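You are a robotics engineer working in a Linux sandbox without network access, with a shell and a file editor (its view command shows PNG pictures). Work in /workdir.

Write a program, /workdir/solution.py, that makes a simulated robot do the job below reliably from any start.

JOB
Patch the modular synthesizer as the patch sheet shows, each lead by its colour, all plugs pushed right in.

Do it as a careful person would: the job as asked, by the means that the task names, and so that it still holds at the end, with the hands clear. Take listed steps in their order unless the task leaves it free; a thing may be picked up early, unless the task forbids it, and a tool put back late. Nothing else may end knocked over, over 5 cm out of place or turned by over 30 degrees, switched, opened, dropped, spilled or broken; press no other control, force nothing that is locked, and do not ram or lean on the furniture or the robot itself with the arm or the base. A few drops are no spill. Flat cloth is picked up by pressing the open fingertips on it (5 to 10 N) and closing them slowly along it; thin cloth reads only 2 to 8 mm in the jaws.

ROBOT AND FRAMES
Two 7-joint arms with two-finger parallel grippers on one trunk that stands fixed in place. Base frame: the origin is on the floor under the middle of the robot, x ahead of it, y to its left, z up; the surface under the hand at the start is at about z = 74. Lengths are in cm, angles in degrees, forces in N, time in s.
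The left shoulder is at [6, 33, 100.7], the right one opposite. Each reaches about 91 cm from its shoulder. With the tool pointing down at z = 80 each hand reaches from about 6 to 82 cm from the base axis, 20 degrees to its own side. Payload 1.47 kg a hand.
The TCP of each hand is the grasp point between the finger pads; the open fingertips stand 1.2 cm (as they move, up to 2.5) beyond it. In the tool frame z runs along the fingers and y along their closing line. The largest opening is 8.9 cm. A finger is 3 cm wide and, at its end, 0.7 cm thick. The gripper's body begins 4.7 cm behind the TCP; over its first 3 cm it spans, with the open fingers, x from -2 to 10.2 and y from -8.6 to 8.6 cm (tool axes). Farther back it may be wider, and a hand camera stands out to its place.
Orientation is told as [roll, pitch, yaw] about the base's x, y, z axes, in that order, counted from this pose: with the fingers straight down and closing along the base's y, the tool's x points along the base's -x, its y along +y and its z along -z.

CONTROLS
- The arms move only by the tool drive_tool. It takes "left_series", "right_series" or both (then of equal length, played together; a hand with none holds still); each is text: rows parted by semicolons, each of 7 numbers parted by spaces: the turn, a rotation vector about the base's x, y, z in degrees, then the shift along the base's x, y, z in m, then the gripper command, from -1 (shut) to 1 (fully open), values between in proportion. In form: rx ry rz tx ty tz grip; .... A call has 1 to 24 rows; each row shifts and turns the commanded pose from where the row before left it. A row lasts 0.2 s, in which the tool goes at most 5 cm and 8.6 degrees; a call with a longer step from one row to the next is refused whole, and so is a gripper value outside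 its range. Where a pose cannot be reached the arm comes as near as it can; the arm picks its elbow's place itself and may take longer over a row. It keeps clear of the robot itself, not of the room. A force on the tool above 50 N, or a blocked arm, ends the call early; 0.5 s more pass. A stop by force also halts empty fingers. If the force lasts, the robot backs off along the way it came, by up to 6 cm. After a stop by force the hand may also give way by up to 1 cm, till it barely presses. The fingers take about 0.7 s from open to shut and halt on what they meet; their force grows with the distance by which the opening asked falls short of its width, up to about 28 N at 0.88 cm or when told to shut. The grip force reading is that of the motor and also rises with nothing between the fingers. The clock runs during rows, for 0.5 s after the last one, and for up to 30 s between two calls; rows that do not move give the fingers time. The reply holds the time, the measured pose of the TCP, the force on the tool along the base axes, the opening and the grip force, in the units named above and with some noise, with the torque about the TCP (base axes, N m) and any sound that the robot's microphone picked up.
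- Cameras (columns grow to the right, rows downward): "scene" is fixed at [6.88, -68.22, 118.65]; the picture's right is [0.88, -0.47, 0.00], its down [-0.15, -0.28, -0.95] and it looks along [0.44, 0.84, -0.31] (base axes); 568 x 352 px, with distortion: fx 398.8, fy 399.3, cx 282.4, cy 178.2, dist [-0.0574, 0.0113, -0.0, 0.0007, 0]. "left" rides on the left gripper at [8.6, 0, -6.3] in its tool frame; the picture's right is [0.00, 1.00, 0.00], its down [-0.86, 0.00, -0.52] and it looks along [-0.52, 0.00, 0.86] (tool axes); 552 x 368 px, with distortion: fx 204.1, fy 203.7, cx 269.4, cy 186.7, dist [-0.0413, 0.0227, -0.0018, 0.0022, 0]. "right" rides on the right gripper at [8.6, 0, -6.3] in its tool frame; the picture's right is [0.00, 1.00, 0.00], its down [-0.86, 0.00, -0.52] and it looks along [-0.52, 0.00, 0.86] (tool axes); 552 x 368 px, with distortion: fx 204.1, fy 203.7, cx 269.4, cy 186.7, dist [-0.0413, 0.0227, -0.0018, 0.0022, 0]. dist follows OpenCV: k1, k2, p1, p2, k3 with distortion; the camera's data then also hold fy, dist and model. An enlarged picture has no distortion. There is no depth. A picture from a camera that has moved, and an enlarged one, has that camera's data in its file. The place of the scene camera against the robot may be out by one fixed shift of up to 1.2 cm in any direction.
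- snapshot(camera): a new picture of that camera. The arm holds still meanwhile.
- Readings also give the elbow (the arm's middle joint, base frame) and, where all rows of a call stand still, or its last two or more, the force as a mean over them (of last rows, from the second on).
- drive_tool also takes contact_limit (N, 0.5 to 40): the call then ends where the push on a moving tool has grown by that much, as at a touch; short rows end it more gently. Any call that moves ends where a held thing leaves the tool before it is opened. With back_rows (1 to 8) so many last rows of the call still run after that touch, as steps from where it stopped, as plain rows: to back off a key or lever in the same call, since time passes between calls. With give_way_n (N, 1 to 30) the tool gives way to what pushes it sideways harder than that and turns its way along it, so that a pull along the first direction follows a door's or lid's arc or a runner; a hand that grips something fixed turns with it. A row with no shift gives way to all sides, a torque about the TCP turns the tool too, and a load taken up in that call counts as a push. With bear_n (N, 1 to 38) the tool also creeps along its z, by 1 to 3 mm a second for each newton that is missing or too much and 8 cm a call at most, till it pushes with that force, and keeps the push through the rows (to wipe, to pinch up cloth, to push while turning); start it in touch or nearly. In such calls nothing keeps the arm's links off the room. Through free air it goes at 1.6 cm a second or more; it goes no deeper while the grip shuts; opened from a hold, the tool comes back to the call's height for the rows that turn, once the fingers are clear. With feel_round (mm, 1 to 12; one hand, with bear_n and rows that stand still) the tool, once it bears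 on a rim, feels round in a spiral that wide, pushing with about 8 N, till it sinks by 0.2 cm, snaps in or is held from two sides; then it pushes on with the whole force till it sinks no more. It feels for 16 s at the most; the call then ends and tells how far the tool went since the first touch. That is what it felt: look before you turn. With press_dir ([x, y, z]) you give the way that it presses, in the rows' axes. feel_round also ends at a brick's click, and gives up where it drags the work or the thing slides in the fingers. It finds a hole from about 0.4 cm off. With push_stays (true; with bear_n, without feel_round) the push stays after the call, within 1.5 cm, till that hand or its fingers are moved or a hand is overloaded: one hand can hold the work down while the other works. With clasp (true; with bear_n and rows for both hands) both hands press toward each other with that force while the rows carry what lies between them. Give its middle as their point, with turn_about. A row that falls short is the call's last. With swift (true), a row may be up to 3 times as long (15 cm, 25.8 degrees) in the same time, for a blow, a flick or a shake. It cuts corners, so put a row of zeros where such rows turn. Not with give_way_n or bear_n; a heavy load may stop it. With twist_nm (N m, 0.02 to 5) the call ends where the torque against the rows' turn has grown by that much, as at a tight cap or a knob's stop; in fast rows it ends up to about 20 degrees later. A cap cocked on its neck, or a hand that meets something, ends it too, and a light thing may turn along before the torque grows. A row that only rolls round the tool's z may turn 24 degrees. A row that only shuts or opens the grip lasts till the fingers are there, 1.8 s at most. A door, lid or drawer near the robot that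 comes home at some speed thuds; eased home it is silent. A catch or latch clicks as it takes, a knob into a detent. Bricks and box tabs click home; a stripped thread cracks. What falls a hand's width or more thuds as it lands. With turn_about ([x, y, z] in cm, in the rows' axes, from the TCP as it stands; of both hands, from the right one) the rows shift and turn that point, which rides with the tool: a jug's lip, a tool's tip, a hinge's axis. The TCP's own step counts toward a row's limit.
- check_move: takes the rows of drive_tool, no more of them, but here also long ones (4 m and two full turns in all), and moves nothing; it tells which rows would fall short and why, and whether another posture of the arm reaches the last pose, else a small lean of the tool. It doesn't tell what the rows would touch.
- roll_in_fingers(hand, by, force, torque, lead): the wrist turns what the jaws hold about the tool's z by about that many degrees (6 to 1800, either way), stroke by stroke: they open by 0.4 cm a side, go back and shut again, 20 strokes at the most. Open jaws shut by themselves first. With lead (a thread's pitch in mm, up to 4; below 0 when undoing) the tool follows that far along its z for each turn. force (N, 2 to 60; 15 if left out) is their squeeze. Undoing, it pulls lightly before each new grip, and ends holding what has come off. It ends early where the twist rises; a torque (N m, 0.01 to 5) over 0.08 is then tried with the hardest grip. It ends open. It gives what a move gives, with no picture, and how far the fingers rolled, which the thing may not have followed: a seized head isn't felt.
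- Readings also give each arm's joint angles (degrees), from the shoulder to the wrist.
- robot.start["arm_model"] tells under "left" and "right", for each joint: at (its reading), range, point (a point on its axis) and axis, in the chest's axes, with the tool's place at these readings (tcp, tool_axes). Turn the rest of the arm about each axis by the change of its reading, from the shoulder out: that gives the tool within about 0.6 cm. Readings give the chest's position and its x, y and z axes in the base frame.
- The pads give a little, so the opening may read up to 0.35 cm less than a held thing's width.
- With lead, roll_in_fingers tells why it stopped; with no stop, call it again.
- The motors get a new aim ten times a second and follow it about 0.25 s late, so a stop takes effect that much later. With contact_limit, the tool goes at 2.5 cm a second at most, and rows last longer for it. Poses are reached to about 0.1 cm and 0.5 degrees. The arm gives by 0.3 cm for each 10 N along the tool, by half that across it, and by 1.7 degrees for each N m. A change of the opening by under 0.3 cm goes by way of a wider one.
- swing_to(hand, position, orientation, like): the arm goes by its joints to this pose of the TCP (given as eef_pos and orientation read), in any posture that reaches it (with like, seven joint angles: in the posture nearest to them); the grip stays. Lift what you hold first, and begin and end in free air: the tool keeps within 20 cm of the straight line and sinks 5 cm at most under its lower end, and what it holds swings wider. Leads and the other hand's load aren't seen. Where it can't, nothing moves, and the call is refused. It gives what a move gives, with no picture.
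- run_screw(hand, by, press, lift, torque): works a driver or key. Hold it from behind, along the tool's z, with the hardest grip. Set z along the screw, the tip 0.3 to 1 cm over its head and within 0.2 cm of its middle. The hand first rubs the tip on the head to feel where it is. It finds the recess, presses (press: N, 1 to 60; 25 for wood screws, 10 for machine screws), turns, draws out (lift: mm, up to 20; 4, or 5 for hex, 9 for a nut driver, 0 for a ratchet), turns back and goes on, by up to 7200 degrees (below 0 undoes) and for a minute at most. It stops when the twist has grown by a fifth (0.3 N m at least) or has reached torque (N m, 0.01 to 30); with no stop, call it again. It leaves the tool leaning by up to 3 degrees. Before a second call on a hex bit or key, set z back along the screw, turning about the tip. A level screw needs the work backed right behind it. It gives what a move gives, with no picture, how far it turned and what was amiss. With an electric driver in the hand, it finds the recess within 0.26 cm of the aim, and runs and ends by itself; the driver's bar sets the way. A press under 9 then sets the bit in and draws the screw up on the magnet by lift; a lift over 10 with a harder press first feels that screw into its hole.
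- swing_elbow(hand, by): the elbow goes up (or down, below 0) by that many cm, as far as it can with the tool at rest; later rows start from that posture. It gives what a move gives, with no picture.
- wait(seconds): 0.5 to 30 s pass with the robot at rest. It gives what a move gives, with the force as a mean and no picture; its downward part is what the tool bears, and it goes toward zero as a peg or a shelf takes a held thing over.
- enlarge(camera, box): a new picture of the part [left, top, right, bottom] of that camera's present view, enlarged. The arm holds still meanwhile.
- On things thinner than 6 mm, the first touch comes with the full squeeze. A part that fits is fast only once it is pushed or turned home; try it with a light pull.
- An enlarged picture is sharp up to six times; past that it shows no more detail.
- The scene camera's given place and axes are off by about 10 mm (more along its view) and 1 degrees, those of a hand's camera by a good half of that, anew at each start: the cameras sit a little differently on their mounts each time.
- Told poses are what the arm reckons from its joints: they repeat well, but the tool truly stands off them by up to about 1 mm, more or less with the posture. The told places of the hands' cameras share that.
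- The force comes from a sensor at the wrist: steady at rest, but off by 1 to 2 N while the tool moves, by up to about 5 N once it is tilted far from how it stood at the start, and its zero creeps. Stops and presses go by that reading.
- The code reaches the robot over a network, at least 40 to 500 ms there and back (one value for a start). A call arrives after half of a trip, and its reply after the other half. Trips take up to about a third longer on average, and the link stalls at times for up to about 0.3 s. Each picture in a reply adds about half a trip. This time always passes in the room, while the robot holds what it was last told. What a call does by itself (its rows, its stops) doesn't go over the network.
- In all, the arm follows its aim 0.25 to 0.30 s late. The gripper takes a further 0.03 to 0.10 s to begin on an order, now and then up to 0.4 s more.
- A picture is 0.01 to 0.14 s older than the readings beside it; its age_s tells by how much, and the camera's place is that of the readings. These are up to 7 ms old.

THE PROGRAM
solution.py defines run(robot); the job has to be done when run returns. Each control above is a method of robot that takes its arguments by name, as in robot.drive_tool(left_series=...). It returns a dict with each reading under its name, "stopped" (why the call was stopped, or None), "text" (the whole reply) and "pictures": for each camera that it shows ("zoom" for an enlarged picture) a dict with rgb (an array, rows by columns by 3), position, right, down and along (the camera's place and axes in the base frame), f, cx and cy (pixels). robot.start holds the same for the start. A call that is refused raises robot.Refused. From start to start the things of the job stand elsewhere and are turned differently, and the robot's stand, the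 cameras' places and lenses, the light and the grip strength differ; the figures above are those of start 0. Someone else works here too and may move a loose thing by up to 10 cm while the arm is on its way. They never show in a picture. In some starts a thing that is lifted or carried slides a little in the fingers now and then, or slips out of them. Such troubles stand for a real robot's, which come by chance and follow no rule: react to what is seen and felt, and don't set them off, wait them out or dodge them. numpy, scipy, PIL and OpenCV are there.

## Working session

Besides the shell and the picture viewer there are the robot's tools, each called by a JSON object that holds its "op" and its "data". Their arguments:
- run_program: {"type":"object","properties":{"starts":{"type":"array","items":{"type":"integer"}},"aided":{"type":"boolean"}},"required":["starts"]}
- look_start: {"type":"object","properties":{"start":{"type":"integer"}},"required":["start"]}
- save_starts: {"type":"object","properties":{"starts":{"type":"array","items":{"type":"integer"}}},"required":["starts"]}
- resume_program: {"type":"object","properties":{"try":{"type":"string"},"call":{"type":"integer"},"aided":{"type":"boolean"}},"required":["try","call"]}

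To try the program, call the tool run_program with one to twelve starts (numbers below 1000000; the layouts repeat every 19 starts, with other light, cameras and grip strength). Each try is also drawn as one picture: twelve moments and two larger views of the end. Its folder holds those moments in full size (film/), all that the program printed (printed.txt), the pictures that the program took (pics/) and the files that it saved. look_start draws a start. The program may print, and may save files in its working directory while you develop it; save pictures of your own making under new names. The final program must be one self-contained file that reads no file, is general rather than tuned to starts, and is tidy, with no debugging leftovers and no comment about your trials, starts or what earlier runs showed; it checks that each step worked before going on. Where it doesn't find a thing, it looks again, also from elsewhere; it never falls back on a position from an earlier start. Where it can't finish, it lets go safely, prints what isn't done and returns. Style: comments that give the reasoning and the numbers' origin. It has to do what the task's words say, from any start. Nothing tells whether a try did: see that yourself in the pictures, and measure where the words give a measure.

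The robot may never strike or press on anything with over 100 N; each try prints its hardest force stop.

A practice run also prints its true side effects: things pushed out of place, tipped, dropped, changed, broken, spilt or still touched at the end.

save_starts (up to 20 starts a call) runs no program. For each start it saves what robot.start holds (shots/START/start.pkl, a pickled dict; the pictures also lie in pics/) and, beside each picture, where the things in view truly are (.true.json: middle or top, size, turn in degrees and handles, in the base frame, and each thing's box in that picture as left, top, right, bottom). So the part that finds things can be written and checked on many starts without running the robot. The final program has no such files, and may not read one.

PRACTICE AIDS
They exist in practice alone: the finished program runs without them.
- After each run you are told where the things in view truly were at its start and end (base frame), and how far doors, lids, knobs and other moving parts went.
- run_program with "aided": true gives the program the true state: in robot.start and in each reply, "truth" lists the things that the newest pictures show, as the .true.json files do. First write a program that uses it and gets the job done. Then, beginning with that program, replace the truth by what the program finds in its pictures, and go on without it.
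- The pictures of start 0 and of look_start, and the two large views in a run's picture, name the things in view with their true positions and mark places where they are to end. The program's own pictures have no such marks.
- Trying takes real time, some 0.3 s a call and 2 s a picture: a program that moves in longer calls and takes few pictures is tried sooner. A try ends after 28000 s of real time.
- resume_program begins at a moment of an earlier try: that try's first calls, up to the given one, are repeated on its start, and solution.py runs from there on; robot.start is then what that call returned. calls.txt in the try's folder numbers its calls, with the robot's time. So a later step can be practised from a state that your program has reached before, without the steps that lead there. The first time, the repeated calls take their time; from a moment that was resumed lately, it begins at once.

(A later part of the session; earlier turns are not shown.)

```bash
cd /workdir; cat src/p7_job.py
```

```text
# ---------------------------------------------------------------------------- the job

# Going in, a jack's spring resists with up to 9 N and then snaps into the pin's groove.
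# From about 17 N on, the plug slides in the fingers.
RIM_PUSH, HOME_PUSH = 7.0, 14.0
SNAG = 5.0              # a free lead pulls with less; 8 N would draw a plug out of its jack
AIMS = ((0, 0), (0, 0), (0, 0.25), (0, -0.25), (0.25, 0), (-0.25, 0))    # a jack takes a pin 0.15 off
HOME = 0.25             # a plug seen to stick out by less is right in; the measure is good to 0.1
TRIANGLE = ((-14, 0), (8, 10), (8, -10))      # three views, by lean and cm aside, fix a lead in space
CROWDED = 4             # cells in the fingers' way; fewer are stray ones, a cable has dozens
ROUNDS, SETBACKS = 3, 7                       # rounds of the job, and setbacks with one lead in each


class Job:
    def __init__(self, robot):
        self.robot, self.readings = robot, dict(robot.start)
        self.hands = [Hand(robot, side, self.readings) for side in ("left", "right")]
        self.room = self.active = None      # the active hand is the one that isn't parked
        self.patch, self.last_seen, self.gaps = {}, {}, {}
        self.way_back = []                  # while a plug is held: back to where it lay
        self.setbacks = Counter()           # by hand, since the last plug went in
        self.tried = np.zeros((0, 3))       # where leads were gripped since then
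        self.re_lays = 0                    # and how often one was laid elsewhere

    @property
    def panel(self):
        return self.room.panel

    @property
    def seated(self):
        return self.room.seated

    # ---- getting about

    def other_arm(self, hand):
        """The balls of the other arm, as it is or as it will be once it has made room."""
        other = self.hands[hand is self.hands[0]]
        return other.model.links((PARKED if other is self.active else other.joints)[None])[0]

    def margin(self, hand, route):
        """How comfortably a hand could run through a route, from its best posture."""
        if self.room.hand_clearance(route) < 0.2:
            return -99.0
        return hand.model.plan([raised(route[0])] + route, self.room, self.other_arm(hand))[1].max(initial=-99.0)

    def margin_now(self, hand, route):
        """The same from the posture that it has."""
        if self.room.hand_clearance(route) < 0:
            return -99.0
        return hand.model.follow(hand.joints[None], [hand.pose] + route, self.room, self.other_arm(hand))[0]

    def swing(self, hand, joints, pose=None):
        """Swing the empty hand to a posture, if there is a clear way."""
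        way = hand.model.swing_way(hand.joints, joints, self.room, self.other_arm(hand))
        for via in way or ():
            hand.swing(via, pose if via is way[-1] else None)
        note("swung", n=len(way or ()), aim=joints, off=hand.joints - joints)  #DBG
        return way is not None

    def travel(self, hand, route):
        """Bring the empty hand to the route's first pose, in a posture that lasts through it."""
        if self.active not in (None, hand):
            self.park(self.active)
        self.active, over = hand, [raised(hand.pose), raised(route[0])]
        postures, margins = hand.model.plan(over[1:] + route, self.room, self.other_arm(hand))
        direct = self.margin_now(hand, over + route)
        note("travel", side=hand.side, margin=margins.max(initial=-99.0), direct=direct, joints=hand.joints)  #DBG
        if (direct > max(margins.max(initial=0) - 0.7, 0) and (np.abs(hand.joints) < POSTURE_LIMITS + 3).all()
                and self.room.hand_clearance(over) > 2):
            return hand.move(*over, route[0])
        hand.move(over[0])
        # Of equally clear postures, the one that leaves the joints nearest to their middles.
        merits = margins - np.abs(postures - PARKED)[:, :6].sum(1) / 150
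        for k in np.argsort(-merits)[:8]:
            if margins[k] > 0 and self.swing(hand, postures[k], over[1]):
                return hand.move(route[0])
        raise Trouble("no posture of the arm is clear")

    def park(self, hand):
        self.active = hand
        hand.move(raised(hand.pose))
        if not self.swing(hand, PARKED):
            raise Trouble(f"the {hand.side} arm finds no clear way back")
        self.active = None

    def go_over(self, point, stops):
        """Bring a calibrated camera 30 cm from a point, to the first of the stops (lean, cm
        aside) and ready for the others. Returns the hand and the stops' poses."""
        for hand in sorted(self.hands, key=lambda h: -h.outward * point[1] - 12 * (h is self.active)):
            azimuth = heading(point - hand.model.shoulder)
            for inward in (0, 8):
                for yaw in (self.panel.yaw, azimuth + 25 * hand.outward, azimuth - 25 * hand.outward):
                    poses = [viewpoint(point + (aside - inward * hand.outward) * direction(yaw + 90), 30.0, yaw, lean)
                             for lean, aside in stops]
                    if self.margin(hand, poses) > 1:
                        self.calibrate(hand)
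                        self.travel(hand, poses)
                        return hand, poses
        return None, []

    # ---- finding things

    def look_round(self):
        """The panel, the wall and the leads, roughly, from where the hands are."""
        for lean in (0, 15, -15):
            for hand in self.hands if lean else ():
                hand.move((hand.pose[0] + 3 * UP, attitude(0, lean)))
            views = [hand.look() for hand in self.hands]
            found = [board for board in map(locate_panel, views) if board is not None]
            if found:
                break
        else:
            raise Trouble("the synthesizer is not in view")
        panel = Board(np.r_[np.mean([b.origin[:2] for b in found], 0), JACK_Z],
                      np.mean([b.yaw for b in found]), TILT)
        # An unseen wall is taken to be as near as the left arm leaves room for.
        self.room = Room(panel, (find_wall(views[0], panel) or 48.0) - 1.0)
        self.wall_picture = views[0].picture
        for colour in COLOURS:
            plugs = [plug for view in views for plug in glimpse_plugs(view, colour, self.room)]
            if plugs:
                self.last_seen[colour] = max(plugs, key=lambda plug: plug.score).middle

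    def sheet_views(self):
        """The sheet in the fixed camera, then in a hand's from over the case."""
        middle = self.panel.over_table(0, -26, SHEET_Z - 5 - TABLE)
        box = zoom_box(View(self.robot.start["pictures"]["scene"]), middle, 2.3)
        yield View(self.hands[0].call("enlarge", camera="scene", box=box)["pictures"]["zoom"])
        for hand in self.hands:
            for lean in (35, 20):
                pose = viewpoint(middle, 48.0, self.panel.yaw, lean)
                if self.margin(hand, [pose]) > 1:
                    self.travel(hand, [pose])
                    yield hand.look(middle, 1.3)

    def read_patch(self):
        for view in self.sheet_views():
            score, sheet = search_sheet(view, self.panel)
            patch = read_sheet(view, sheet) if score > 0.55 else None
            note("sheet", view=view, score=score, patch=patch)  #DBG
            if patch:
                return patch
        raise Trouble("the patch sheet is not legible")

    def calibrate(self, hand):
        """Find how the hand's camera really sits; it may be more than 1 cm off."""
        if hand.calibrated:
            return
        pictures = []
        for yaw, lean in ((0, 5), (45, 20), (10, 38), (-30, 20), (25, 0)):
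            target = self.panel.at(-3 * hand.outward, 3.0)
            pose = viewpoint(target, 24.0, self.panel.yaw + yaw * hand.outward, lean)
            if len(pictures) < 4 and self.margin(hand, [pose]) > 0.5:
                self.travel(hand, [pose])
                pictures.append(hand.look(target, 1.7).picture)
        fitted = fit_mount(pictures, self.panel)
        if fitted is None:
            self.track_panel(hand.look())
            raise Trouble("the panel was not seen well enough")
        hand.mount, self.room.panel = fitted
        hand.calibrated = True
        if hand is self.hands[0]:
            wall = find_wall(View(self.wall_picture, hand.mount), self.panel)
            self.room.wall = wall or self.room.wall
        note("calibrated", side=hand.side, n=len(pictures), mount=hand.mount, origin=self.panel.origin, yaw=self.panel.yaw, wall=self.room.wall)  #DBG

    def track_panel(self, view):
        """Make sure that the synthesizer is where it was; follow it if it has been moved."""
        board = fit_panel(view, self.panel) or locate_panel(view)
        if board is not None and np.abs(mark_points(board) - mark_points(self.panel)).max() > 1.0:
            note("panel moved", origin=board.origin, yaw=board.yaw)  #DBG
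            self.room.panel = Board(np.r_[board.origin[:2], JACK_Z], board.yaw, TILT)

    def survey(self, colour, wanted):
        """The loose plugs of a colour and the leads round them."""
        places = [self.panel.over_table(s, out) for out in (10, 22) for s in (-10, 10, -30, 30)]
        if colour in self.last_seen:
            known = self.last_seen[colour]
            places = [known] + sorted(places, key=lambda place: np.linalg.norm(place - known))
        for place in places:
            for may_move_on in (True, False):
                hand, poses = self.go_over(place, TRIANGLE)
                views = [hand.look()] if hand else []
                for view in views:
                    self.track_panel(view)
                plugs = [plug for view in views for plug in glimpse_plugs(view, colour, self.room)]
                if not (may_move_on and plugs and np.linalg.norm(plugs[0].middle - place) > 7):
                    break
                place = plugs[0].middle
            if hand and (plugs or place is places[0]):
                for pose in poses[1:]:
                    hand.move(pose)
                    views.append(hand.look())
                leads = Leads(views, place, self.room)
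                plugs = leads.loose_plugs(colour)
                plugs = [plug for plug in plugs if plug.score > plugs[0].score - 0.15][:wanted]
                note("survey", views=views, colour=colour, point=place, plugs=plugs, panel=self.panel, seated=dict(self.seated))  #DBG
                if plugs:
                    self.last_seen[colour] = np.mean([plug.middle for plug in plugs], 0)
                    return plugs, leads
        raise DeadEnd(f"no loose {colour} plug is in view")

    # ---- taking a plug up and laying it down

    def sighting_jack(self, colour, jack):
        """The nearest jack in front of which a held plug stands out from its ground."""
        return min((j for j in LIGHT_JACKS if self.seated.get(j) != colour), key=lambda j: abs(j - jack))

    def seated_end(self, colour):
        """The jack that holds one plug of this lead, or None."""
        return next((jack for jack, seated in self.seated.items() if seated == colour), None)

    def jack_route(self, hold, colour, plug, jack):
        column, height = self.sighting_jack(colour, jack), LOW if self.seated_end(colour) is None else LOOP_CLEAR
        return (carry_route(self.panel, hold, plug, height, JACKS[column], self.panel.yaw, TILT)
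                + [at_jack(self.panel, hold, column, *SIGHTING), at_jack(self.panel, hold, jack, 2.5, 2.5),
                   at_jack(self.panel, hold, jack, 0.0, 0.0)])

    def look_closely(self, hand, hold, colour, plug, jack):
        """Measure a plug from over its grasp, in a posture that lasts all the way to its jack."""
        for _ in range(2):
            route = pick_route(self.room, hold, plug)
            self.travel(hand, route + self.jack_route(hold, colour, plug, jack))
            views = [hand.look(plug.middle, 3.0)]
            hand.move(route[1])
            views.append(hand.look(plug.middle, 3.5))
            rough = plug  #DBG
            plug = fit_plug(views, colour, plug)
            note("fit", views=views, colour=colour, rough=rough, plug=plug)  #DBG
            if plug.score < 0.35:
                raise Trouble(f"the {colour} plug is no longer there")
            if abs(plug.dip) < 4 and plug.middle[2] < TABLE + BODY_R + 0.2:
                plug = Plug(np.r_[plug.middle[:2], TABLE + BODY_R], plug.yaw, 0.0)
            route = pick_route(self.room, hold, plug)[1:] + self.jack_route(hold, colour, plug, jack)
            if self.margin_now(hand, route) > -0.5:
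                return plug
        raise Trouble(f"the {colour} plug does not lie as it seemed")

    def close_on(self, hand, grasp, on_table):
        """Come down to a grasp from over it and shut the fingers. Returns whether they felt the table."""
        self.tried = np.r_[self.tried, [grasp[0]]]
        over = grasp[0] + 0.6 * UP, grasp[1]
        hand.move(backed(over, HOVER - 1), backed(over, 3.0))
        if hand.move(over, step=0.5, contact_limit=4.0):
            raise Trouble("the fingers came down on something")
        touched = hand.move((grasp[0] - 0.3 * on_table * UP, grasp[1]), step=0.12, contact_limit=2.0)
        sunk = grasp[0][2] - hand.pose[0][2]  #DBG
        hand.open_to(0.0)
        note("grasp", touched=touched, sunk=sunk, flat=on_table, opening=hand.reading("opening"), off=hand.pose[0] - grasp[0], q=hand.joints)  #DBG
        return on_table and touched

    def pick(self, hand, colour, plug, jack):
        """Take a plug for its jack and return how it is held."""
        self.calibrate(hand)
        hold = Hold.planned()
        plug = self.look_closely(hand, hold, colour, plug, jack)
        felt_table = self.close_on(hand, hold.pose(plug.tip, plug.yaw, plug.dip), plug.dip == 0)
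        if not hand.holds_plug:
            raise Trouble(f"the fingers did not close on the {colour} plug alone")
        # The pads centre the plug; a flat one lies on the table that they have just felt.
        held = Hold.measured(plug, hand.pose)
        position = hold.position + (held.position - hold.position) * [1, 0, not felt_table]
        return Hold(position, turn([0, turn_between(hold.axes, held.axes)[1], 0]) @ hold.axes)

    def carry(self, hand, *poses, retrace=False):
        """Take a held lead through the poses; with `retrace`, a setback will come back this way."""
        for pose in poses:
            if retrace:
                self.way_back.insert(0, (hand.pose[0] + 0.6 * UP, hand.pose[1]))
            before = hand.reading("wrist_force")  #DBG
            if hand.move(pose, step=2.0, contact_limit=SNAG):
                note("caught", force=hand.reading("wrist_force") - before, at=hand.pose[0], aim=pose[0])  #DBG
                raise Trouble("the lead is caught on something")

    def lay_down(self, hand, route):
        if not hand.move(*route, step=2.0, contact_limit=SNAG):
            hand.shift(-0.9 * UP, step=0.15, contact_limit=2.0)
< truncated lines 280-338 >
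...e hold, and the straight, level plug that stands in for that piece of the lead."""
        options = []
        for behind in range(2, len(line) - 1):
            tangent = unit(line[behind - 1] - line[behind + 1])
            # The fingertips go 1.2 below the cable, or down to the table.
            gripped = np.r_[line[behind, :2], max(line[behind, 2] - 1.2, TABLE) + BODY_R]
            yaw = heading(tangent)
            piece = Plug(gripped + (behind - MIDDLE) * direction(yaw), yaw, 0.0)
            for lean, turned_round in ((0.0, True), (0.0, False), (TILT, True), (TILT, False)):
                hold = Hold.planned(lean, turned_round, behind + (0.7 if lean else 1.5))
                grasp = hold.pose(piece.tip, yaw)
                cost = (abs(behind - 3) + 8 * abs(tangent[2]) + 0.1 * lean + 12 * self.times_tried(grasp)
                        + 5 * np.sqrt(crowding(others, grasp)))
                options.append((cost, hold, piece, grasp))
        for _, hold, piece, grasp in sorted(options, key=lambda option: option[0]):
            for hand in self.hands:
                if self.margin(hand, [backed(grasp, HOVER), grasp]) > 0.5:
                    yield hand, hold, piece

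    def re_lay(self, colour, plug, jack, leads, whole):
        """Lay a plug that is covered, hangs or is out of reach where a hand can take it to its jack."""
        line = leads.trace(colour, plug)
        others = leads.others(colour, line)
        ahead, left, up = ((others - plug.tip) @ plug_frame(plug.yaw, 0.0)).T
        slide = -ahead[(np.abs(left) < 0.8) & (up > 0) & (ahead > -TAIL - 1)].min(initial=0.0)
        spots = self.free_spots(colour, plug, jack, leads.besides(colour) if whole else others, whole)
        for hand, hold, piece in islice(self.grips(line, others), 12):
            # It is first drawn back low, from under whatever lies over it.
            drawn = Plug(piece.middle - slide * piece.axis + 0.6 * UP, piece.yaw, 0.0)
            grasp = hold.pose(piece.tip, piece.yaw)
            for spot in spots:
                route = [hold.pose(drawn.tip, drawn.yaw)] + lay_route(self.panel, hold, drawn, spot, whole)
                if self.margin(hand, [backed(grasp, HOVER), grasp] + route) > 0.5:
                    note("re-lay", side=hand.side, whole=whole, piece=piece, behind=-hold.position[0], tool=hold.axes[:, 0], crowd=crowding(others, grasp), slide=slide, spot=spot)  #DBG
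                    self.calibrate(hand)
                    self.travel(hand, [backed(grasp, HOVER), grasp] + route)
                    self.close_on(hand, grasp, piece.middle[2] < TABLE + BODY_R + 0.3)
                    if not hand.holds_something:
                        raise Trouble(f"the fingers missed the {colour} lead")
                    self.last_seen[colour] = spot.middle
                    self.carry(hand, *route[:-2], retrace=True)
                    self.lay_down(hand, route[-2:])
                    return True
        return False

    def reach_seated(self, jack, sticks_out, onward):
        """Bring open fingers round a plug in its jack. Returns the hand, or None if neither
        could go on through the poses."""
        grasp = at_jack(self.panel, Hold.planned(), jack, -0.3, sticks_out + 0.6 - PIN)
        route = [backed(grasp, 7.0), grasp] + onward
        for hand in sorted(self.hands, key=lambda hand: hand is not self.active):
            if self.margin(hand, route) > 0.3:
                self.calibrate(hand)
                self.travel(hand, route)
                hand.open_to(LOOSE_OPENING)
                if hand.move(grasp, step=1.0, contact_limit=4.0):
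                    raise Trouble("the fingers came down on something")
                return hand
        return None

    def start_over(self, colour, plug, leads):
        """Unplug a lead whose free end cannot be got at, lift it right out and lay it afresh."""
        jack, hold = self.seated_end(colour), Hold.planned()
        pulled = at_jack(self.panel, hold, jack, -0.3, 2.0)
        for spot in self.free_spots(colour, plug, jack, leads.besides(colour), True):
            route = lay_route(self.panel, hold, hold.plug(pulled), spot, True)[1:]
            hand = self.reach_seated(jack, 0.0, [pulled] + route)
            if hand:
                note("start over", side=hand.side, spot=spot)  #DBG
                hand.open_to(0.0)
                if not hand.holds_plug or hand.move(pulled, step=0.4, contact_limit=HOME_PUSH):
                    raise Trouble(f"the {colour} plug does not come out")
                del self.seated[jack]
                self.last_seen[colour] = spot.middle
                self.carry(hand, *route[:-2], retrace=True)
                self.lay_down(hand, route[-2:])
                return True
        return False

    # ---- plugging in

    def sight(self, hand, hold, colour, jack):
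        """Measure the plug in the fingers and its jack with the same camera: (hold, panel)."""
        self.carry(hand, at_jack(self.panel, hold, self.sighting_jack(colour, jack), *SIGHTING))
        if not hand.holds_plug:
            raise Trouble(f"the {colour} plug has slid out of the pads")
        expected = hold.plug(hand.pose)
        view = hand.look(expected.middle, 5.0)
        plug = fit_held(view, colour, expected)
        note("in hand", view=view, colour=colour, expected=expected, plug=plug, d=(plug.tip - expected.tip) @ plug_frame(expected.yaw, expected.dip), pose=hand.pose, opening=hand.reading("opening"))  #DBG
        if plug.score > 0.15:
            hold = Hold.measured(plug, hand.pose)
        self.carry(hand, at_jack(self.panel, hold, jack, 2.5, 2.5), at_jack(self.panel, hold, jack, 0.0, 1.5))
        view = hand.look(self.panel.at(JACKS[jack]), 1.5)
        seen = fit_panel(view, self.panel, (0.7, 0.35, 0.2))
        note("stand-off", view=view, panel=self.panel, seen=seen, jack=jack, d=None if seen is None else self.panel.local(seen.at(JACKS[jack])) - [JACKS[jack], 0, 0])  #DBG
        if seen is None:
            raise Trouble("the panel is not where it was")
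        return hold, Board(self.panel.origin + seen.at(JACKS[jack]) - self.panel.at(JACKS[jack]), self.panel.yaw, TILT)

    def press(self, hand, hold, panel):
        """Push along the jack's axis in short steps and yield sideways, or the pin would jam.
        Returns how deep it got."""
        zero = hand.reading("wrist_force")
        trace = []  #DBG
        for _ in range(16):
            force = panel.axes @ (hand.reading("wrist_force") - zero)
            depth = -panel.local(hold.plug(hand.pose).tip)[2]
            trace.append("%.2f:%.0f,%.0f,%.0f" % (depth, *force))  #DBG
            if force[2] > (HOME_PUSH if depth > 0.4 else RIM_PUSH):
                break
            hand.drive([(np.zeros(3), np.r_[0.015 * force[:2], -0.25] @ panel.axes)])
        # The arm springs by 1 cm for 30 N: take the load off, without pulling.
        hand.drive([(np.zeros(3), force[2] / 30 * panel.normal)])
        note("press", trace=" ".join(trace), snapped=hand.snapped, rest=panel.axes @ (hand.reading("wrist_force") - zero))  #DBG
        return depth

    def push_home(self, hand, hold, panel, jack, sticks_out):
        """Grip a plug that its jack already bears, fully and well back, and push it right home."""
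        hand.move(at_jack(panel, hold, jack, -0.3, sticks_out + 0.6 - PIN), step=1.0)
        hand.open_to(0.0)
        if hand.holds_plug:
            self.press(hand, hold, panel)
        self.let_go(hand)

    def insert(self, hand, hold, colour, jack):
        """Carry the held plug to its jack and push it home."""
        route = self.jack_route(hold, colour, hold.plug(hand.pose), jack)
        self.last_seen[colour] = (self.last_seen[colour] + self.panel.over_table(JACKS[jack], 8)) / 2
        self.carry(hand, *route[:3], retrace=True)
        self.way_back.insert(0, route[2])
        for attempt, (aside, u) in enumerate(AIMS):
            if attempt < 2:         # a miss may have shifted the plug in the fingers
                hold, panel = self.sight(hand, hold, colour, jack)
            hand.move(at_jack(panel, hold, jack, u, 0.5, aside), step=0.6)
            hand.snapped = False
            depth = self.press(hand, hold, panel)
            if hand.snapped or depth > 0.9:
                self.seated[jack], self.way_back, self.tried, self.re_lays = colour, [], np.zeros((0, 3)), 0
                self.setbacks.clear()
                hand.open_to(LOOSE_OPENING)
                return self.push_home(hand, hold, panel, jack, PIN - depth)
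            hand.move(at_jack(panel, hold, jack, u, 1.0, aside), at_jack(panel, hold, jack, 2.5, 2.5), step=0.7)
        raise Trouble(f"the {colour} plug does not find its jack")

    def plug_one(self, colour, free):
        """Put one more plug of this lead in, or lay it so that it can be."""
        plugs, leads = self.survey(colour, len(free))

        def merit(choice):
            # The other plug stays lying flat and in the open if this one moves away from it.
            plug, jack = choice
            s, others = self.panel.local(plug.tip)[0], [self.panel.local(p.tip)[0] for p in plugs if p is not plug]
            away = np.sign(s - others[0]) * (JACKS[jack] - others[0]) if others else 0
            return min(away, 10) - 0.1 * abs(JACKS[jack] - s)

        choices = sorted(((plug, jack) for plug in plugs for jack in free), key=merit,
                         reverse=sum(self.setbacks.values()) % 4 < 2)      # two failures: try the other
        crowds = []
        for plug, jack in choices:
            grasp = Hold.planned().pose(plug.tip, plug.yaw, plug.dip)
            crowds.append(crowding(leads.others(colour, leads.trace(colour, plug)), grasp))
            hand = crowds[-1] < CROWDED and self.times_tried(grasp) < 2 and self.hand_for(colour, plug, jack, 0.3)
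            note("choice", side=hand and hand.side, colour=colour, jack=jack, plug=plug, crowd=crowds[-1], merit=merit((plug, jack)))  #DBG
            if hand:
                return self.insert(hand, self.pick(hand, colour, plug, jack), colour, jack)
        # Moving just the plug is gentlest. Where that hasn't helped, the whole lead is moved.
        self.re_lays += 1
        if len(free) == 2:
            whole = self.re_lays > 1 or min(crowds) >= CROWDED
            done = any(self.re_lay(colour, plug, jack, leads, way) for way in (whole, not whole) for plug, jack in choices)
        else:
            ways = [partial(self.re_lay, colour, plugs[0], free[0], leads, False), partial(self.start_over, colour, plugs[0], leads)]
            done = any(way() for way in ways[::1 if self.re_lays % 3 else -1])
        if not done:
            raise DeadEnd(f"the {colour} plug lies where no hand can take it")

    def push_again(self, jack, sticks_out):
        """Push home a plug that is in its jack but not right in."""
        hand = self.reach_seated(jack, sticks_out, [])
        if hand:
            self.push_home(hand, Hold.planned(), self.panel, jack, sticks_out)

    # ---- checking, and getting over setbacks

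    def inspect(self):
        """See which of the sheet's jacks hold their plugs. Returns how far each of those sticks out."""
        wanted = {jack: colour for colour, jacks in self.patch.items() for jack in jacks}
        found = {}
        for stop in ((0, 0), (-10, 6), (-10, -6)):     # a cable may hide a plug from one side
            for half in (range(0, 6), range(6, 12)):
                doubtful = [jack for jack in half if jack in wanted and found.get(jack, PIN) > HOME]
                point = self.panel.at(JACKS[half].mean(), 0, 2)
                hand = doubtful and self.go_over(point, [stop])[0]
                view = hand and hand.look(point, 2.3)
                seen = view and fit_panel(view, self.panel, (0.7, 0.35, 0.2))
                for jack in doubtful if seen else ():
                    gap = stick_out(view, wanted[jack], seen, jack)
                    if gap is not None:
                        found[jack] = min(gap, found.get(jack, PIN))
                if seen:  #DBG
                    note("final", view=view, panel=self.panel, found={j: round(float(g), 2) for j, g in found.items() if j in half})  #DBG
        self.room.seated = {jack: wanted[jack] for jack in found}
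        return found

    def recover(self):
        """After a setback: put a held lead back, open the fingers and get clear."""
        hand = self.active
        self.setbacks[hand] += 1
        if hand is None:
            return
        if self.way_back and hand.holds_something:
            self.lay_down(hand, self.way_back)
        elif hand.grip < -0.9:
            self.let_go(hand)
        elif hand.pose[0][2] < SAFE_Z - 5:
            self.withdraw(hand)

    def attempt(self, step, *arguments):
        """Take a step. After a setback, leave the hand empty and clear, and return what it was."""
        try:
            return step(*arguments)
        except Trouble as trouble:
            print(f"Setback: {trouble}.")
            setback = trouble
        for _ in range(2):
            try:
                self.recover()
                break
            except Trouble as trouble:
                print(f"Setback in getting clear: {trouble}.")
                self.way_back = []
        return setback

    def plug_lead(self, colour):
        for _ in range(2 + SETBACKS):
            free = [jack for jack in self.patch[colour] if jack not in self.seated]
            if not free or isinstance(self.attempt(self.plug_one, colour, free), DeadEnd):
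                return

    def check(self):
        self.gaps = {}
        self.gaps = self.inspect()

    def undone(self):
        return [f"{colour} plug in jack {jack + 1}" for colour, jacks in self.patch.items()
                for jack in jacks if self.gaps.get(jack, PIN) > HOME]

    def run(self):
        self.look_round()
        for hand in self.hands:
            hand.open_to(READY_OPENING)
            self.attempt(self.park, hand)
        self.patch = self.read_patch()
        for _ in range(ROUNDS):
            for colour in self.patch:       # in the sheet's order
                self.plug_lead(colour)
            self.attempt(self.check)
            loose = {jack: gap for jack, gap in self.gaps.items() if gap > HOME}
            for jack, gap in loose.items():
                self.attempt(self.push_again, jack, gap)
            if loose:
                self.attempt(self.check)
            if not self.undone():
                break
        if self.active:
            self.attempt(self.park, self.active)
        print("in:", len(self.gaps), "worst %.2f" % max(self.gaps.values(), default=9))  #DBG
        print(f"Not done: {', '.join(self.undone())}." if self.undone() else "All plugs are right in.")


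def run(robot):
    try:
        Job(robot).run()
    except Trouble as trouble:      # only before anything has been taken up
        print(f"Nothing is patched: {trouble}.")
```

```bash
cd /workdir; sed -n 276,342p src/p7_job.py; cat src/p6_holds.py
```

```text
    def lay_down(self, hand, route):
        if not hand.move(*route, step=2.0, contact_limit=SNAG):
            hand.shift(-0.9 * UP, step=0.15, contact_limit=2.0)
        self.let_go(hand)

    def let_go(self, hand):
        self.way_back = []
        hand.open_to(LOOSE_OPENING)
        self.withdraw(hand)

    def withdraw(self, hand):
        """Draw the open fingers up from among the leads. A cable can hook over the top of a
        pad: it then gets slack, and the finger goes from under it the way that it pulls."""
        for _ in range(5):
            before, clear = hand.reading("wrist_force"), backed(hand.pose, 4.0)
            if not hand.move(clear, raised(clear), step=2.0, contact_limit=SNAG):
                hand.grip = 2 * READY_OPENING / FULL_OPENING - 1
                return
            pull, aside = hand.reading("wrist_force") - before, hand.pose[1][:, 1]
            note("hooked", pull=pull, at=hand.pose[0])  #DBG
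            hand.shift(-3 * UP, contact_limit=SNAG)
            hand.open_to(6.0)
            hand.shift(2 * np.sign(pull @ aside) * aside, contact_limit=SNAG)
        raise Trouble("a cable is caught on the fingers")

    def hand_for(self, colour, plug, jack, least):
        """The hand that can best take this plug to this jack, or None."""
        hold = Hold.planned()
        route = pick_route(self.room, hold, plug) + self.jack_route(hold, colour, plug, jack)
        merits = {hand: min(margin, 2.5) + 0.5 * (hand is self.active) - self.setbacks[hand]
                  for hand in self.hands if (margin := self.margin(hand, route)) > least}
        return max(merits, key=merits.get, default=None)

    def times_tried(self, grasp):
        return np.count_nonzero(np.linalg.norm(self.tried - grasp[0], axis=1) < 1.0)

    def free_spots(self, colour, plug, jack, others, whole):
        """Roomy places near by to lay a plug, from which a hand can take it to its jack."""
        end = self.seated_end(colour)
        places = [self.panel.over_table(s, out, BODY_R) for s in range(-33, 34, 3) for out in (9, 12, 15)]
        if whole or end is None:
            spots = [Plug(place, self.panel.yaw + yaw, 0.0) for place in places for yaw in (-30, -10, 10, 30)]
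        else:       # let go, the plug turns its tail to the bow that the seated end's cable makes
            bow = self.panel.over_table(JACKS[end], 15, BODY_R)
            spots = [Plug(place, heading(place - bow), 0.0) for place in places if 8 < np.linalg.norm(place - bow) < 16]
        others = others[::3] * [1, 1, 0]

        def merit(spot):
            ahead, left, _ = ((others - spot.middle) @ plug_frame(spot.yaw, 0.0)).T
            gaps = np.hypot(ahead - np.clip(ahead, -4, 2), left - np.clip(left, 0, 8 * whole))
            moved = np.linalg.norm(spot.middle - plug.middle)
            return 10 * gaps.min(initial=4.0) - 0.5 * moved - 40 * (moved < 4) - 0.1 * abs(wrapped(spot.yaw - plug.yaw))

        def usable(spot):       # the cable may turn the plug back a little
            sprung = Plug(spot.middle, spot.yaw + np.clip(wrapped(plug.yaw - spot.yaw), -10, 10), 0.0)
            return self.hand_for(colour, sprung, jack, 1.0)

        return list(islice(filter(usable, sorted(spots, key=merit, reverse=True)[:120]), 8))

    def grips(self, line, others):
        """Ways to take hold of a lead near its plug, the clearest and nearest first: the hand,
        the hold, and the straight, level plug that stands in for that piece of the lead."""
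        options = []
        for behind in range(2, len(line) - 1):
            tangent = unit(line[behind - 1] - line[behind + 1])
            # The fingertips go 1.2 below the cable, or down to the table.


# ---------------------------------------------------------------------------- holds and routes

# The plug is pinched near the fingertips' rear corner with the hand leaning back by the
# panel's tilt. So the hand stands upright at the jack, clear of the knobs, and the camera
# sights along the plug. With the corner this far behind the tip, the pads cover the end of
# the plug's body and their front corner stays just short of the panel.
HEEL_BEHIND_TIP = 4.25
READY_OPENING = 2.3         # 0.6 to spare on each side of a plug
LOOSE_OPENING = 1.9         # lets go of a plug, and still fits between its neighbours
HOVER = 9.0                 # the close look at a plug is taken from over the cables
SIGHTING = (4.0, 3.5)       # (u, n) of the tip: the ground behind the plug's front is bare panel
LIGHT_JACKS = (0, 4, 5, 9, 10)      # those of the light modules, without a dark label
SAFE_Z = CASE_TOP + 8.0     # a swing may sink by 5, and the fingertips reach 2.5 lower
# Heights to carry a plug at. The first clears a seated plug's cable, which arches 8.5 high,
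# and the other plug trails flat. At the second, the loop of a lead whose other end is in
# passes over loose leads. At the third, a whole lead (37 long) hangs clear of everything.
LOW, LOOP_CLEAR, LEAD_CLEAR = 9.5, 15.0, 40.0
LANE = 9.0                  # how far in front of the jacks a plug is carried along


class Hold:
    """How the hand sits on a plug: its pose in the frame at the plug's tip."""

    def __init__(self, position, axes):
        self.position, self.axes = position, axes

    @staticmethod
    def planned(lean=TILT, turned_round=False, heel=HEEL_BEHIND_TIP):
        """Turned round, the camera is in front. That keeps the wrist far from its stop,
        but the camera would hit the panel before the plug is in."""
        axes = attitude(0, lean)
        position = np.array([-heel, 0, -BODY_R]) - axes @ HEEL
        return Hold(position, axes * [-1, -1, 1] if turned_round else axes)

    @staticmethod
    def measured(plug, pose):
        frame = plug_frame(plug.yaw, plug.dip)
        return Hold(frame.T @ (pose[0] - plug.tip), frame.T @ pose[1])

    def pose(self, tip, yaw, dip=0.0):
        """The tool's pose that puts the plug there."""
        frame = plug_frame(yaw, dip)
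        return tip + frame @ self.position, frame @ self.axes

    def plug(self, pose):
        """Where the plug is when the tool has that pose."""
        frame = pose[1] @ self.axes.T
        axis = frame[:, 0]
        return Plug(pose[0] - frame @ self.position - MIDDLE * axis, heading(axis),
                    -np.degrees(np.arcsin(axis[2])))


def raised(pose):
    return np.r_[pose[0][:2], max(pose[0][2], SAFE_Z)], pose[1]


def backed(pose, by):
    return pose[0] - by * pose[1][:, 2], pose[1]


def viewpoint(point, distance, yaw, lean, off_axis=18.0):
    """A pose whose camera has the point well clear of the fingers, which begin 39 degrees
    off the tool's axis."""
    axes = attitude(yaw, lean)
    sight = axes @ [-np.sin(np.radians(off_axis)), 0, np.cos(np.radians(off_axis))]
    return point - distance * sight - axes @ CAMERA, axes


def pick_route(room, hold, plug):
    """A look from the roomier side, a look from straight over the grasp, and the grasp."""
    grasp = hold.pose(plug.tip, plug.yaw, plug.dip)
    position, axes = backed(grasp, HOVER)
    sides = [(position + 6.5 * direction(plug.yaw + side) + 3 * UP, axes) for side in (-90, 90)]
    aside = max(sides, key=lambda pose: min(room.hand_clearance([pose]), 3.0)
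                - 0.01 * np.linalg.norm(pose[0] - room.panel.over_table(0, 14)))
    return [aside, (position, axes), grasp]


def carry_route(panel, hold, plug, height, s, yaw, dip):
    """Up and back, into the lane that clears the case, and along it to `s`."""
    lifted = plug.tip - 3 * direction(plug.yaw)
    start, out = panel.local(np.r_[lifted[:2], JACK_Z])[0], panel.out(lifted)
    return [hold.pose(panel.over_table(start, out, max(7.0, plug.tip[2] - TABLE)), plug.yaw, plug.dip),
            hold.pose(panel.over_table(start, max(out, LANE), height), plug.yaw, (plug.dip + dip) / 2),
            hold.pose(panel.over_table(s, LANE, height), yaw, dip)]


def lay_route(panel, hold, plug, spot, whole):
    """Take a plug to a spot. It comes down backward, so that it trails flat even if it dangles.
    With the `whole` lead lifted, the other plug is first trailed out in the same way beside it."""
    stops = [(2, 0, 5, 0), (0, 0, 0.6, 0)]          # ahead of the spot, to its left, height, dip
    route = carry_route(panel, hold, plug, LOW, panel.local(spot.tip)[0], spot.yaw, 0.0)
    if whole:
        stops = [(7, 8, LEAD_CLEAR, -20), (7, 8, 30, -20), (-6, 4, 12, 0)] + stops
        tip = hold.plug(route[1]).tip
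        route[2] = hold.pose(np.r_[tip[:2], TABLE + LEAD_CLEAR], spot.yaw, -20)
    frame = plug_frame(spot.yaw, 0.0)
    return route + [hold.pose(spot.tip + frame @ stop[:3], spot.yaw, stop[3]) for stop in stops]


def at_jack(panel, hold, jack, u, n, aside=0.0):
    """The pose with the plug square to the panel and its tip `u` over a jack, `n` in front of it."""
    return hold.pose(panel.at(JACKS[jack] + aside, u, n), panel.yaw, TILT)
```

```bash
cd /workdir; cat src/p5_arm.py
```

```text
# ---------------------------------------------------------------------------- arms

# Corners of the hand with nearly shut fingers, in its tool frame: fingertips, linkage,
# body, the box on its back, and the camera.
HAND_CORNERS = np.array([(x, side * y, z) for side in (-1, 1) for x, y, z in (
    (1.5, 1.9, 2.5), (-1.5, 1.9, 2.5), (1.5, 2.6, -0.5), (-1.5, 2.6, -0.5), (1.9, 5.9, -4.0),
    (-1.9, 5.9, -4.0), (-2.6, 4.0, -4.7), (-3.75, 5.2, -7.7), (3.75, 5.2, -7.7), (-6.3, 3.0, -8.7),
    (-6.3, 3.0, -13.2), (10.2, 2.5, -4.7), (10.2, 2.5, -9.0))])
HAND_HULLS = [ConvexHull(HAND_CORNERS[(HAND_CORNERS[:, 2] >= back) & (HAND_CORNERS[:, 2] <= front)]).equations
              for back, front in ((-0.5, 2.5), (-4.0, -0.5), (-13.2, -4.0))]    # fingers, linkage, the rest
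# Balls that cover the arm's links, from pictures of it: a joint's pivot, and how far to go
# from there along which joints' axes. The elbow's housing stands 13 cm out to one side.
LINKS = ((1, {1: 8.5}), (1, {1: 8, 2: 13}), (1, {2: 20}), (3, {}), (3, {3: -7.5}), (5, {3: -7, 4: -23}),
         (5, {4: -22}), (5, {4: -11, 5: -2}), (5, {5: -4}), (5, {}), (6, {6: -11}))
LINK_RADIUS = 5.5
ELBOW_PLAY = 2.0        # the controller places the elbow itself, a few degrees off the model
ELBOW_RANGE = (35.0, 176.0)       # from nearly stretched to folded
FASTEST_JOINT = 26.0    # degrees for one step of a path
ROLL_STOP = 173.0       # the last joint's stop is at 175
WRIST_ROLLS = np.isin(range(7), (4, 6))
POSTURE_LIMITS = np.array([150, 80, 115, 180, ROLL_STOP, 180, ROLL_STOP])     # elbow up
PARKED = np.array([-12, -45, 12, 122, 9, 102, -120.0])    # drawn in, the elbow clear of the wall
AMPLE = 3.0             # a margin of so many cm needs no improving; 2 degrees count as 1 cm


class Room:
    """What the arms must keep off: the table, the synthesizer with the plugs that are
    in it (`seated`, colours by jack), the sheet and the left wall."""

    def __init__(self, panel, wall):
        self.panel, self.wall, self.seated = panel, wall, {}

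    def faces(self, points):
        """How far the points are outside each face of the case."""
        s, _, n = np.moveaxis(self.panel.local(points), -1, 0)
        return np.stack([s - CASE_HALF, -s - CASE_HALF, n - 0.3, self.panel.out(points) - CASE_FRONT,
                         points[..., 2] - CASE_TOP], -1)

    def shows(self, view, points):
        """Whether a hand's camera sees the points, past its own fingers and past the case."""
        x, y, depth = np.moveaxis((points - view.eye) @ view.axes.T, -1, 0)
        fingers = (y > 0.08 * depth) & (np.abs(x) < np.maximum(0.25 * depth, 1.25 * y))
        here, there = self.faces(points), self.faces(view.eye)
        crossing = here / (here - there + 1e-9)
        enters = np.where(here > 0, np.where(there > 0, 2, crossing), 0).max(-1)
        leaves = np.where(there > 0, crossing, 1).min(-1)
        return view.inside(view.project(points)) & ~fingers & (enters >= leaves)

    def clearance(self, points):
        s, u, n = np.moveaxis(self.panel.local(points), -1, 0)
        z, case = points[..., 2], self.faces(points).max(-1)
        knobs = np.max([np.abs(s) - CASE_HALF, n - KNOB_HEIGHT, np.abs(u - KNOB_U) - KNOB_RADIUS], 0)
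        # The sheet's riser stands square to the table behind the case, up to 8 cm to either side.
        front = self.panel.over_table(np.sign(self.panel.yaw) * CASE_HALF, -CASE_BACK)[0] - 3
        front = front + np.tan(np.radians(SHEET_TILT)) * np.maximum(z - CASE_TOP, 0)
        sheet = np.maximum(np.abs(points[..., 1] - self.panel.origin[1]) - 31, front - points[..., 0])
        return np.min([case, knobs, sheet, self.wall - points[..., 1]], 0)

    def hand_clearance(self, poses):
        """The least gap of the hand along a path; only its fingertips may reach the table."""
        positions, axes = (np.array(part) for part in zip(*in_steps(poses)))
        corners = positions[:, None] + HAND_CORNERS @ axes.transpose(0, 2, 1)
        heights = corners[..., 2] - TABLE + 0.8 * (HAND_CORNERS[:, 2] > 0)
        # The case's slanted edges and the plugs could poke in between the hand's corners.
        spikes = [self.panel.at(s * CASE_HALF, np.arange(-4.5, 11, 1.5), 0.3) for s in (-1, 1)]
        spikes += [self.panel.at(JACKS[jack], 0, np.arange(1.0, TAIL - PIN, 0.9)) for jack in self.seated]
        local = (np.concatenate(spikes) - positions[:, None]) @ axes
        local = local[(np.abs(local[..., 1]) > 0.1) | (local[..., 2] < -1)]    # but for a plug to be gripped
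        poke = min((local @ hull[:, :3].T + hull[:, 3]).max(-1).min() for hull in HAND_HULLS) - TAIL_R
        return min(self.clearance(corners).min(), heights.min(), poke)


def in_steps(poses, length=3.0, angle=8.0):
    """The straight path through the poses (position, axes), cut into short steps."""
    steps = [poses[0]]
    for (a, a_axes), (b, b_axes) in zip(poses, poses[1:]):
        rotation = turn_between(a_axes, b_axes)
        count = int(max(np.linalg.norm(b - a) / length, np.linalg.norm(rotation) / angle)) + 1
        steps += [(a + (b - a) * k / count, turn(rotation * k / count) @ a_axes) for k in range(1, count + 1)]
    return steps


class Kinematics:
    """An arm's model, for many postures at once. The last joint works close to its stop when
    the camera trails the fingers, and at the stop the controller swings the elbow out by
    itself. So each task starts from a posture that is known to carry through all of it."""

    def __init__(self, start, side):
        model = {key: np.array(value, float) for key, value in start["arm_model"][side].items()}
        chest, axes = np.array(start["chest position"]), np.array(start["chest axes"])
        pivots, hinges = chest + model["point"] @ axes, unit(model["axis"]) @ axes
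        self.at, (self.low, self.high) = model["at"], model["range"].T
        self.shoulder, self.sense = pivots[0], np.sign(hinges[0, 2])
        self.tool, self.lines, self.twists = np.eye(4), np.zeros((7, 4, 2)), np.zeros((7, 4, 4))
        self.tool[:3] = np.c_[(model["tool_axes"] @ axes).T, chest + model["tcp"] @ axes]
        self.lines[:, :3], self.lines[:, 3, 0] = np.stack([pivots, hinges], -1), 1
        self.twists[:, :3, :3] = np.cross(np.eye(3), hinges[:, None])
        self.twists[:, :3, 3] = np.cross(pivots, hinges)

    def chain(self, joints):
        """The tool's position and axes, and a point and the axis of each joint."""
        angles = np.radians(joints - self.at)[..., None, None]
        frames = np.eye(4) + np.sin(angles) * self.twists + (1 - np.cos(angles)) * (self.twists @ self.twists)
        for k in range(1, 7):
            frames[:, k] = frames[:, k - 1] @ frames[:, k]
        tool, lines = frames[:, 6] @ self.tool, frames @ self.lines
        return tool[:, :3, 3], tool[:, :3, :3], lines[..., :3, 0], lines[..., :3, 1]

    def pose(self, joints):
        position, axes = self.chain(joints[None])[:2]
        return position[0], axes[0]

    def approach(self, joints, pose, rounds, stop=np.inf):
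        """Reach a pose by the least turning of the joints, as the controller does; where the
        last joint is at `stop`, the others make up for it. Returns the joints and the miss."""
        def turning(jacobian):
            normal = jacobian.transpose(0, 2, 1) @ jacobian + 0.3 * np.eye(6)
            return np.degrees(jacobian @ np.linalg.solve(normal, error[..., None]))[..., 0]

        for _ in range(rounds):
            position, axes, pivots, hinges = self.chain(joints)
            error = np.c_[pose[0] - position,       # a radian counts as much as 30 cm
                          30 * Rotation.from_matrix(pose[1] @ axes.transpose(0, 2, 1)).as_rotvec()]
            jacobian = np.concatenate([np.cross(hinges, position[:, None] - pivots), 30 * hinges], 2)
            step = turning(jacobian)
            stopped = (np.abs(joints + step) > np.maximum(stop, np.abs(joints))) & WRIST_ROLLS
            if stopped.any():
                jacobian[stopped] = 0
                step = turning(jacobian)
            joints = joints + step / np.maximum(np.abs(step).max(1, keepdims=True) / 20, 1)
        return joints, np.linalg.norm(error, axis=1)

    def postures(self, pose):
        """Distinct postures for a pose, with the elbow on either side and the wrist bent either way."""
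        azimuth = heading(pose[0] - self.shoulder) * self.sense
        seeds = np.array([[azimuth + swivel, lift, -0.8 * swivel, 110, *wrist, 0]
                          for swivel in range(-90, 91, 15) for lift in (-35, 25)
                          for wrist in ((-50, 60), (50, 60), (-130, -60), (130, -60))], float)
        for rounds in (6, 14):
            seeds[:, 6] = 0         # any roll will do: it is wrapped into its range afterwards
            axes = self.chain(seeds)[1]
            seeds[:, 6] = -self.sense * np.degrees(np.arctan2(axes[..., 1] @ pose[1][:, 0], axes[..., 0] @ pose[1][:, 0]))
            seeds, miss = self.approach(seeds, pose, rounds)
        found = wrapped(seeds[miss < 0.1])
        found = found[(np.abs(found) < POSTURE_LIMITS).all(1)]
        return found[np.unique(np.round(found / 15), axis=0, return_index=True)[1]]

    def links(self, joints):
        """Centres of balls of LINK_RADIUS that cover the arm; the first four are the hand."""
        position, axes, pivots, hinges = self.chain(joints)
        balls = [position + axes @ point for point in ([0, 0, -2], [0, 0, -8], [6, 0, -7], [0, 0, -15])]
        balls += [pivots[:, pivot] + self.sense * sum(cm * hinges[:, k] for k, cm in offsets.items())
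                  for pivot, offsets in LINKS]
        return np.stack(balls, 1)

    def margins(self, joints, room, other, with_hand=False):
        """How far each posture is from a joint's stop, the room and the other arm's balls."""
        angles = np.c_[np.minimum(joints - self.low, self.high - joints)[:, ~WRIST_ROLLS],
                       joints[:, 3] - ELBOW_RANGE[0], ELBOW_RANGE[1] - joints[:, 3]]
        balls = self.links(joints)
        apart = cdist(balls.reshape(-1, 3), other).reshape(len(joints), -1).min(1) - 2 * LINK_RADIUS - 3
        balls = balls[:, 0 if with_hand else 4:]
        # 7 cm over the table, the links pass over whatever else lies on it.
        gaps = np.minimum(room.clearance(balls) - ELBOW_PLAY, balls[..., 2] - TABLE - 7).min(1) - LINK_RADIUS
        return np.min([angles.min(1) / 2, gaps, apart, np.full(len(joints), AMPLE)], 0)

    def follow(self, joints, poses, room, other):
        """The least margin of each posture while the tool runs through the poses."""
        least, alive = np.full(len(joints), AMPLE), np.arange(len(joints))
        for pose in in_steps(poses):
            if len(alive):
                moved, miss = self.approach(joints, pose, 3, ROLL_STOP)
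                # Near a singular posture a small step takes a large turn of some joint.
                haste = np.minimum((FASTEST_JOINT - np.abs(moved - joints).max(1)) / 2, 1 + np.abs(moved[:, 5]) / 8)
                margin = np.where(miss < 0.5, np.minimum(self.margins(moved, room, other), haste), -99)
                least[alive] = np.minimum(least[alive], margin)
                joints, alive = moved[margin > -2], alive[margin > -2]
        return least

    def plan(self, poses, room, other):
        """Postures in which to begin the poses, and the margin of each."""
        found = self.postures(poses[0])
        return found, self.follow(found, poses, room, other)

    def swing_way(self, start, end, room, other):
        """Postures to swing through by the joints, straight or by a detour; None if no way is
        clear. Where an end is tight, the way need only be no tighter."""
        def clear(a, b):
            steps = a + (b - a) * np.linspace(0, 1, 14)[:, None, None]
            margins = self.margins(steps.reshape(-1, 7), room, other, with_hand=True).reshape(14, -1)
            return margins.min(0) > np.min([margins[0], margins[-1], np.ones(margins.shape[1])], 0) - 0.15

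        if clear(start[None], end[None])[0]:
            return [end]
        random = np.random.default_rng(0)
        vias = start + (end - start) * random.random((500, 7)) + random.normal(0, 20, (500, 7))
        vias[::2, :4] = PARKED[:4] + random.normal(0, 20, (250, 4))
        vias = vias[(np.abs(vias) < POSTURE_LIMITS).all(1)]
        vias = vias[self.margins(vias, room, other, with_hand=True) > 1.5]
        vias = vias[np.argsort(np.linalg.norm(vias - start, axis=1) + np.linalg.norm(vias - end, axis=1))]
        first, last = (clear(a[None], vias) for a in (start, end)) if len(vias) else ([], [])
        if np.any(first & last):
            return [vias[first & last][0], end]
        for via in vias[first][:12] if np.any(last) else ():
            onward = clear(via[None], vias[last])
            if onward.any():
                return [via, vias[last][onward][0], end]
        return None


class Trouble(Exception):
    """A step did not work. The job lets go, looks again and tries anew."""


class DeadEnd(Trouble):
    """Trying anew would change nothing; the lead is left till the next round."""


class Hand:
    """One arm's readings and motions."""

    def __init__(self, robot, side, readings):
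        self.robot, self.side, self.readings = robot, side, readings
        self.outward = 1 if side == "left" else -1
        self.model = Kinematics(robot.start, side)
        self.mount, self.calibrated, self.grip, self.snapped = np.zeros(6), False, 1.0, False
        self.first_picture, self.first_pose = robot.start["pictures"][side], self.pose

    def reading(self, name):
        return np.array(self.readings[f"{self.side}_{name}"], float)

    @property
    def pose(self):
        orientation = Rotation.from_euler("xyz", self.reading("orientation"), degrees=True)
        return self.reading("eef_pos"), orientation.as_matrix() @ FINGERS_DOWN

    @property
    def joints(self):
        return self.reading("joint angles")

    @property
    def holds_something(self):
        return self.grip < -0.9 and self.reading("opening") > CABLE_R

    @property
    def holds_plug(self):
        """The shut fingers read a plug's body, not its neck, a cable or two things."""
        return self.grip < -0.9 and 0.9 < self.reading("opening") < 1.25

    def call(self, control, **arguments):
        try:
            reply = getattr(self.robot, control)(**arguments)
        except self.robot.Refused as refusal:
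            raise Trouble(f"{control} was refused: {refusal}") from refusal
        self.readings.update(reply)
        self.snapped |= any("heard" in line and "snap" in line for line in reply["text"].splitlines())
        return reply

    def drive(self, rows, **options):
        """Run rows of (turn, shift in cm). Returns whether a touch ended them."""
        for first in range(0, len(rows), 24):
            series = ";".join(" ".join(f"{v:.6f}" for v in (*rotation, *(shift / 100), self.grip))
                              for rotation, shift in rows[first:first + 24])
            stopped = self.call("drive_tool", **{f"{self.side}_series": series}, **options).get("stopped")
            if stopped and "contact_limit" in options and "as was asked" in stopped:
                return True
            if stopped:
                raise Trouble(stopped)
        return False

    def move(self, *poses, step=4.0, **options):
        """Go through the poses in straight lines, `step` cm a row."""
        steps = in_steps([self.pose, *poses], step, min(2.5 * step, 7.0) + 0.5)
        touched = self.drive([(turn_between(a[1], b[1]), b[0] - a[0]) for a, b in zip(steps, steps[1:])],
                             **options)
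        if not touched and np.linalg.norm(self.pose[0] - poses[-1][0]) > 1.5:
            raise Trouble("the arm fell short")
        return touched

    def shift(self, by, **options):
        position, axes = self.pose
        return self.move((position + by, axes), **options)

    def open_to(self, opening):
        self.grip = 2 * opening / FULL_OPENING - 1
        self.drive([(np.zeros(3), np.zeros(3))])

    def swing(self, joints, pose=None):
        """Go straight by the joints. In parts of 60 degrees the tool strays by less than
        swing_to allows, so the arm takes the way that was checked."""
        count = int(np.abs(joints - self.joints)[:6].max() / 60) + 1
        for k, like in enumerate(np.linspace(self.joints, joints, count + 1)[1:], 1):
            position, axes = pose if pose and k == count else self.model.pose(like)
            orientation = Rotation.from_matrix(axes @ FINGERS_DOWN).as_euler("xyz", degrees=True)
            reply = self.call("swing_to", hand=self.side, position=position.tolist(),
                              orientation=orientation.tolist(), like=like.tolist())
            if reply.get("stopped"):
                raise Trouble(reply["stopped"])

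    def look(self, point=None, zoom=1.0):
        """A view from this hand's camera, enlarged about the point if one is given."""
        if point is None:
            return View(self.call("snapshot", camera=self.side)["pictures"][self.side], self.mount)
        # Where the point would have been in the first picture, had it ridden with the hand.
        (position, axes), (first_position, first_axes) = self.pose, self.first_pose
        point = first_position + first_axes @ axes.T @ (point - position)
        box = zoom_box(View(self.first_picture, self.mount), point, zoom)
        return View(self.call("enlarge", camera=self.side, box=box)["pictures"]["zoom"], self.mount)


def zoom_box(view, point, zoom):
    size = np.array(view.rgb.shape[1::-1], float)
    half = size / zoom / 2
    middle = np.clip(view.project(point), half, size - half)
    return np.r_[middle - half, middle + half].round().astype(int).tolist()
```

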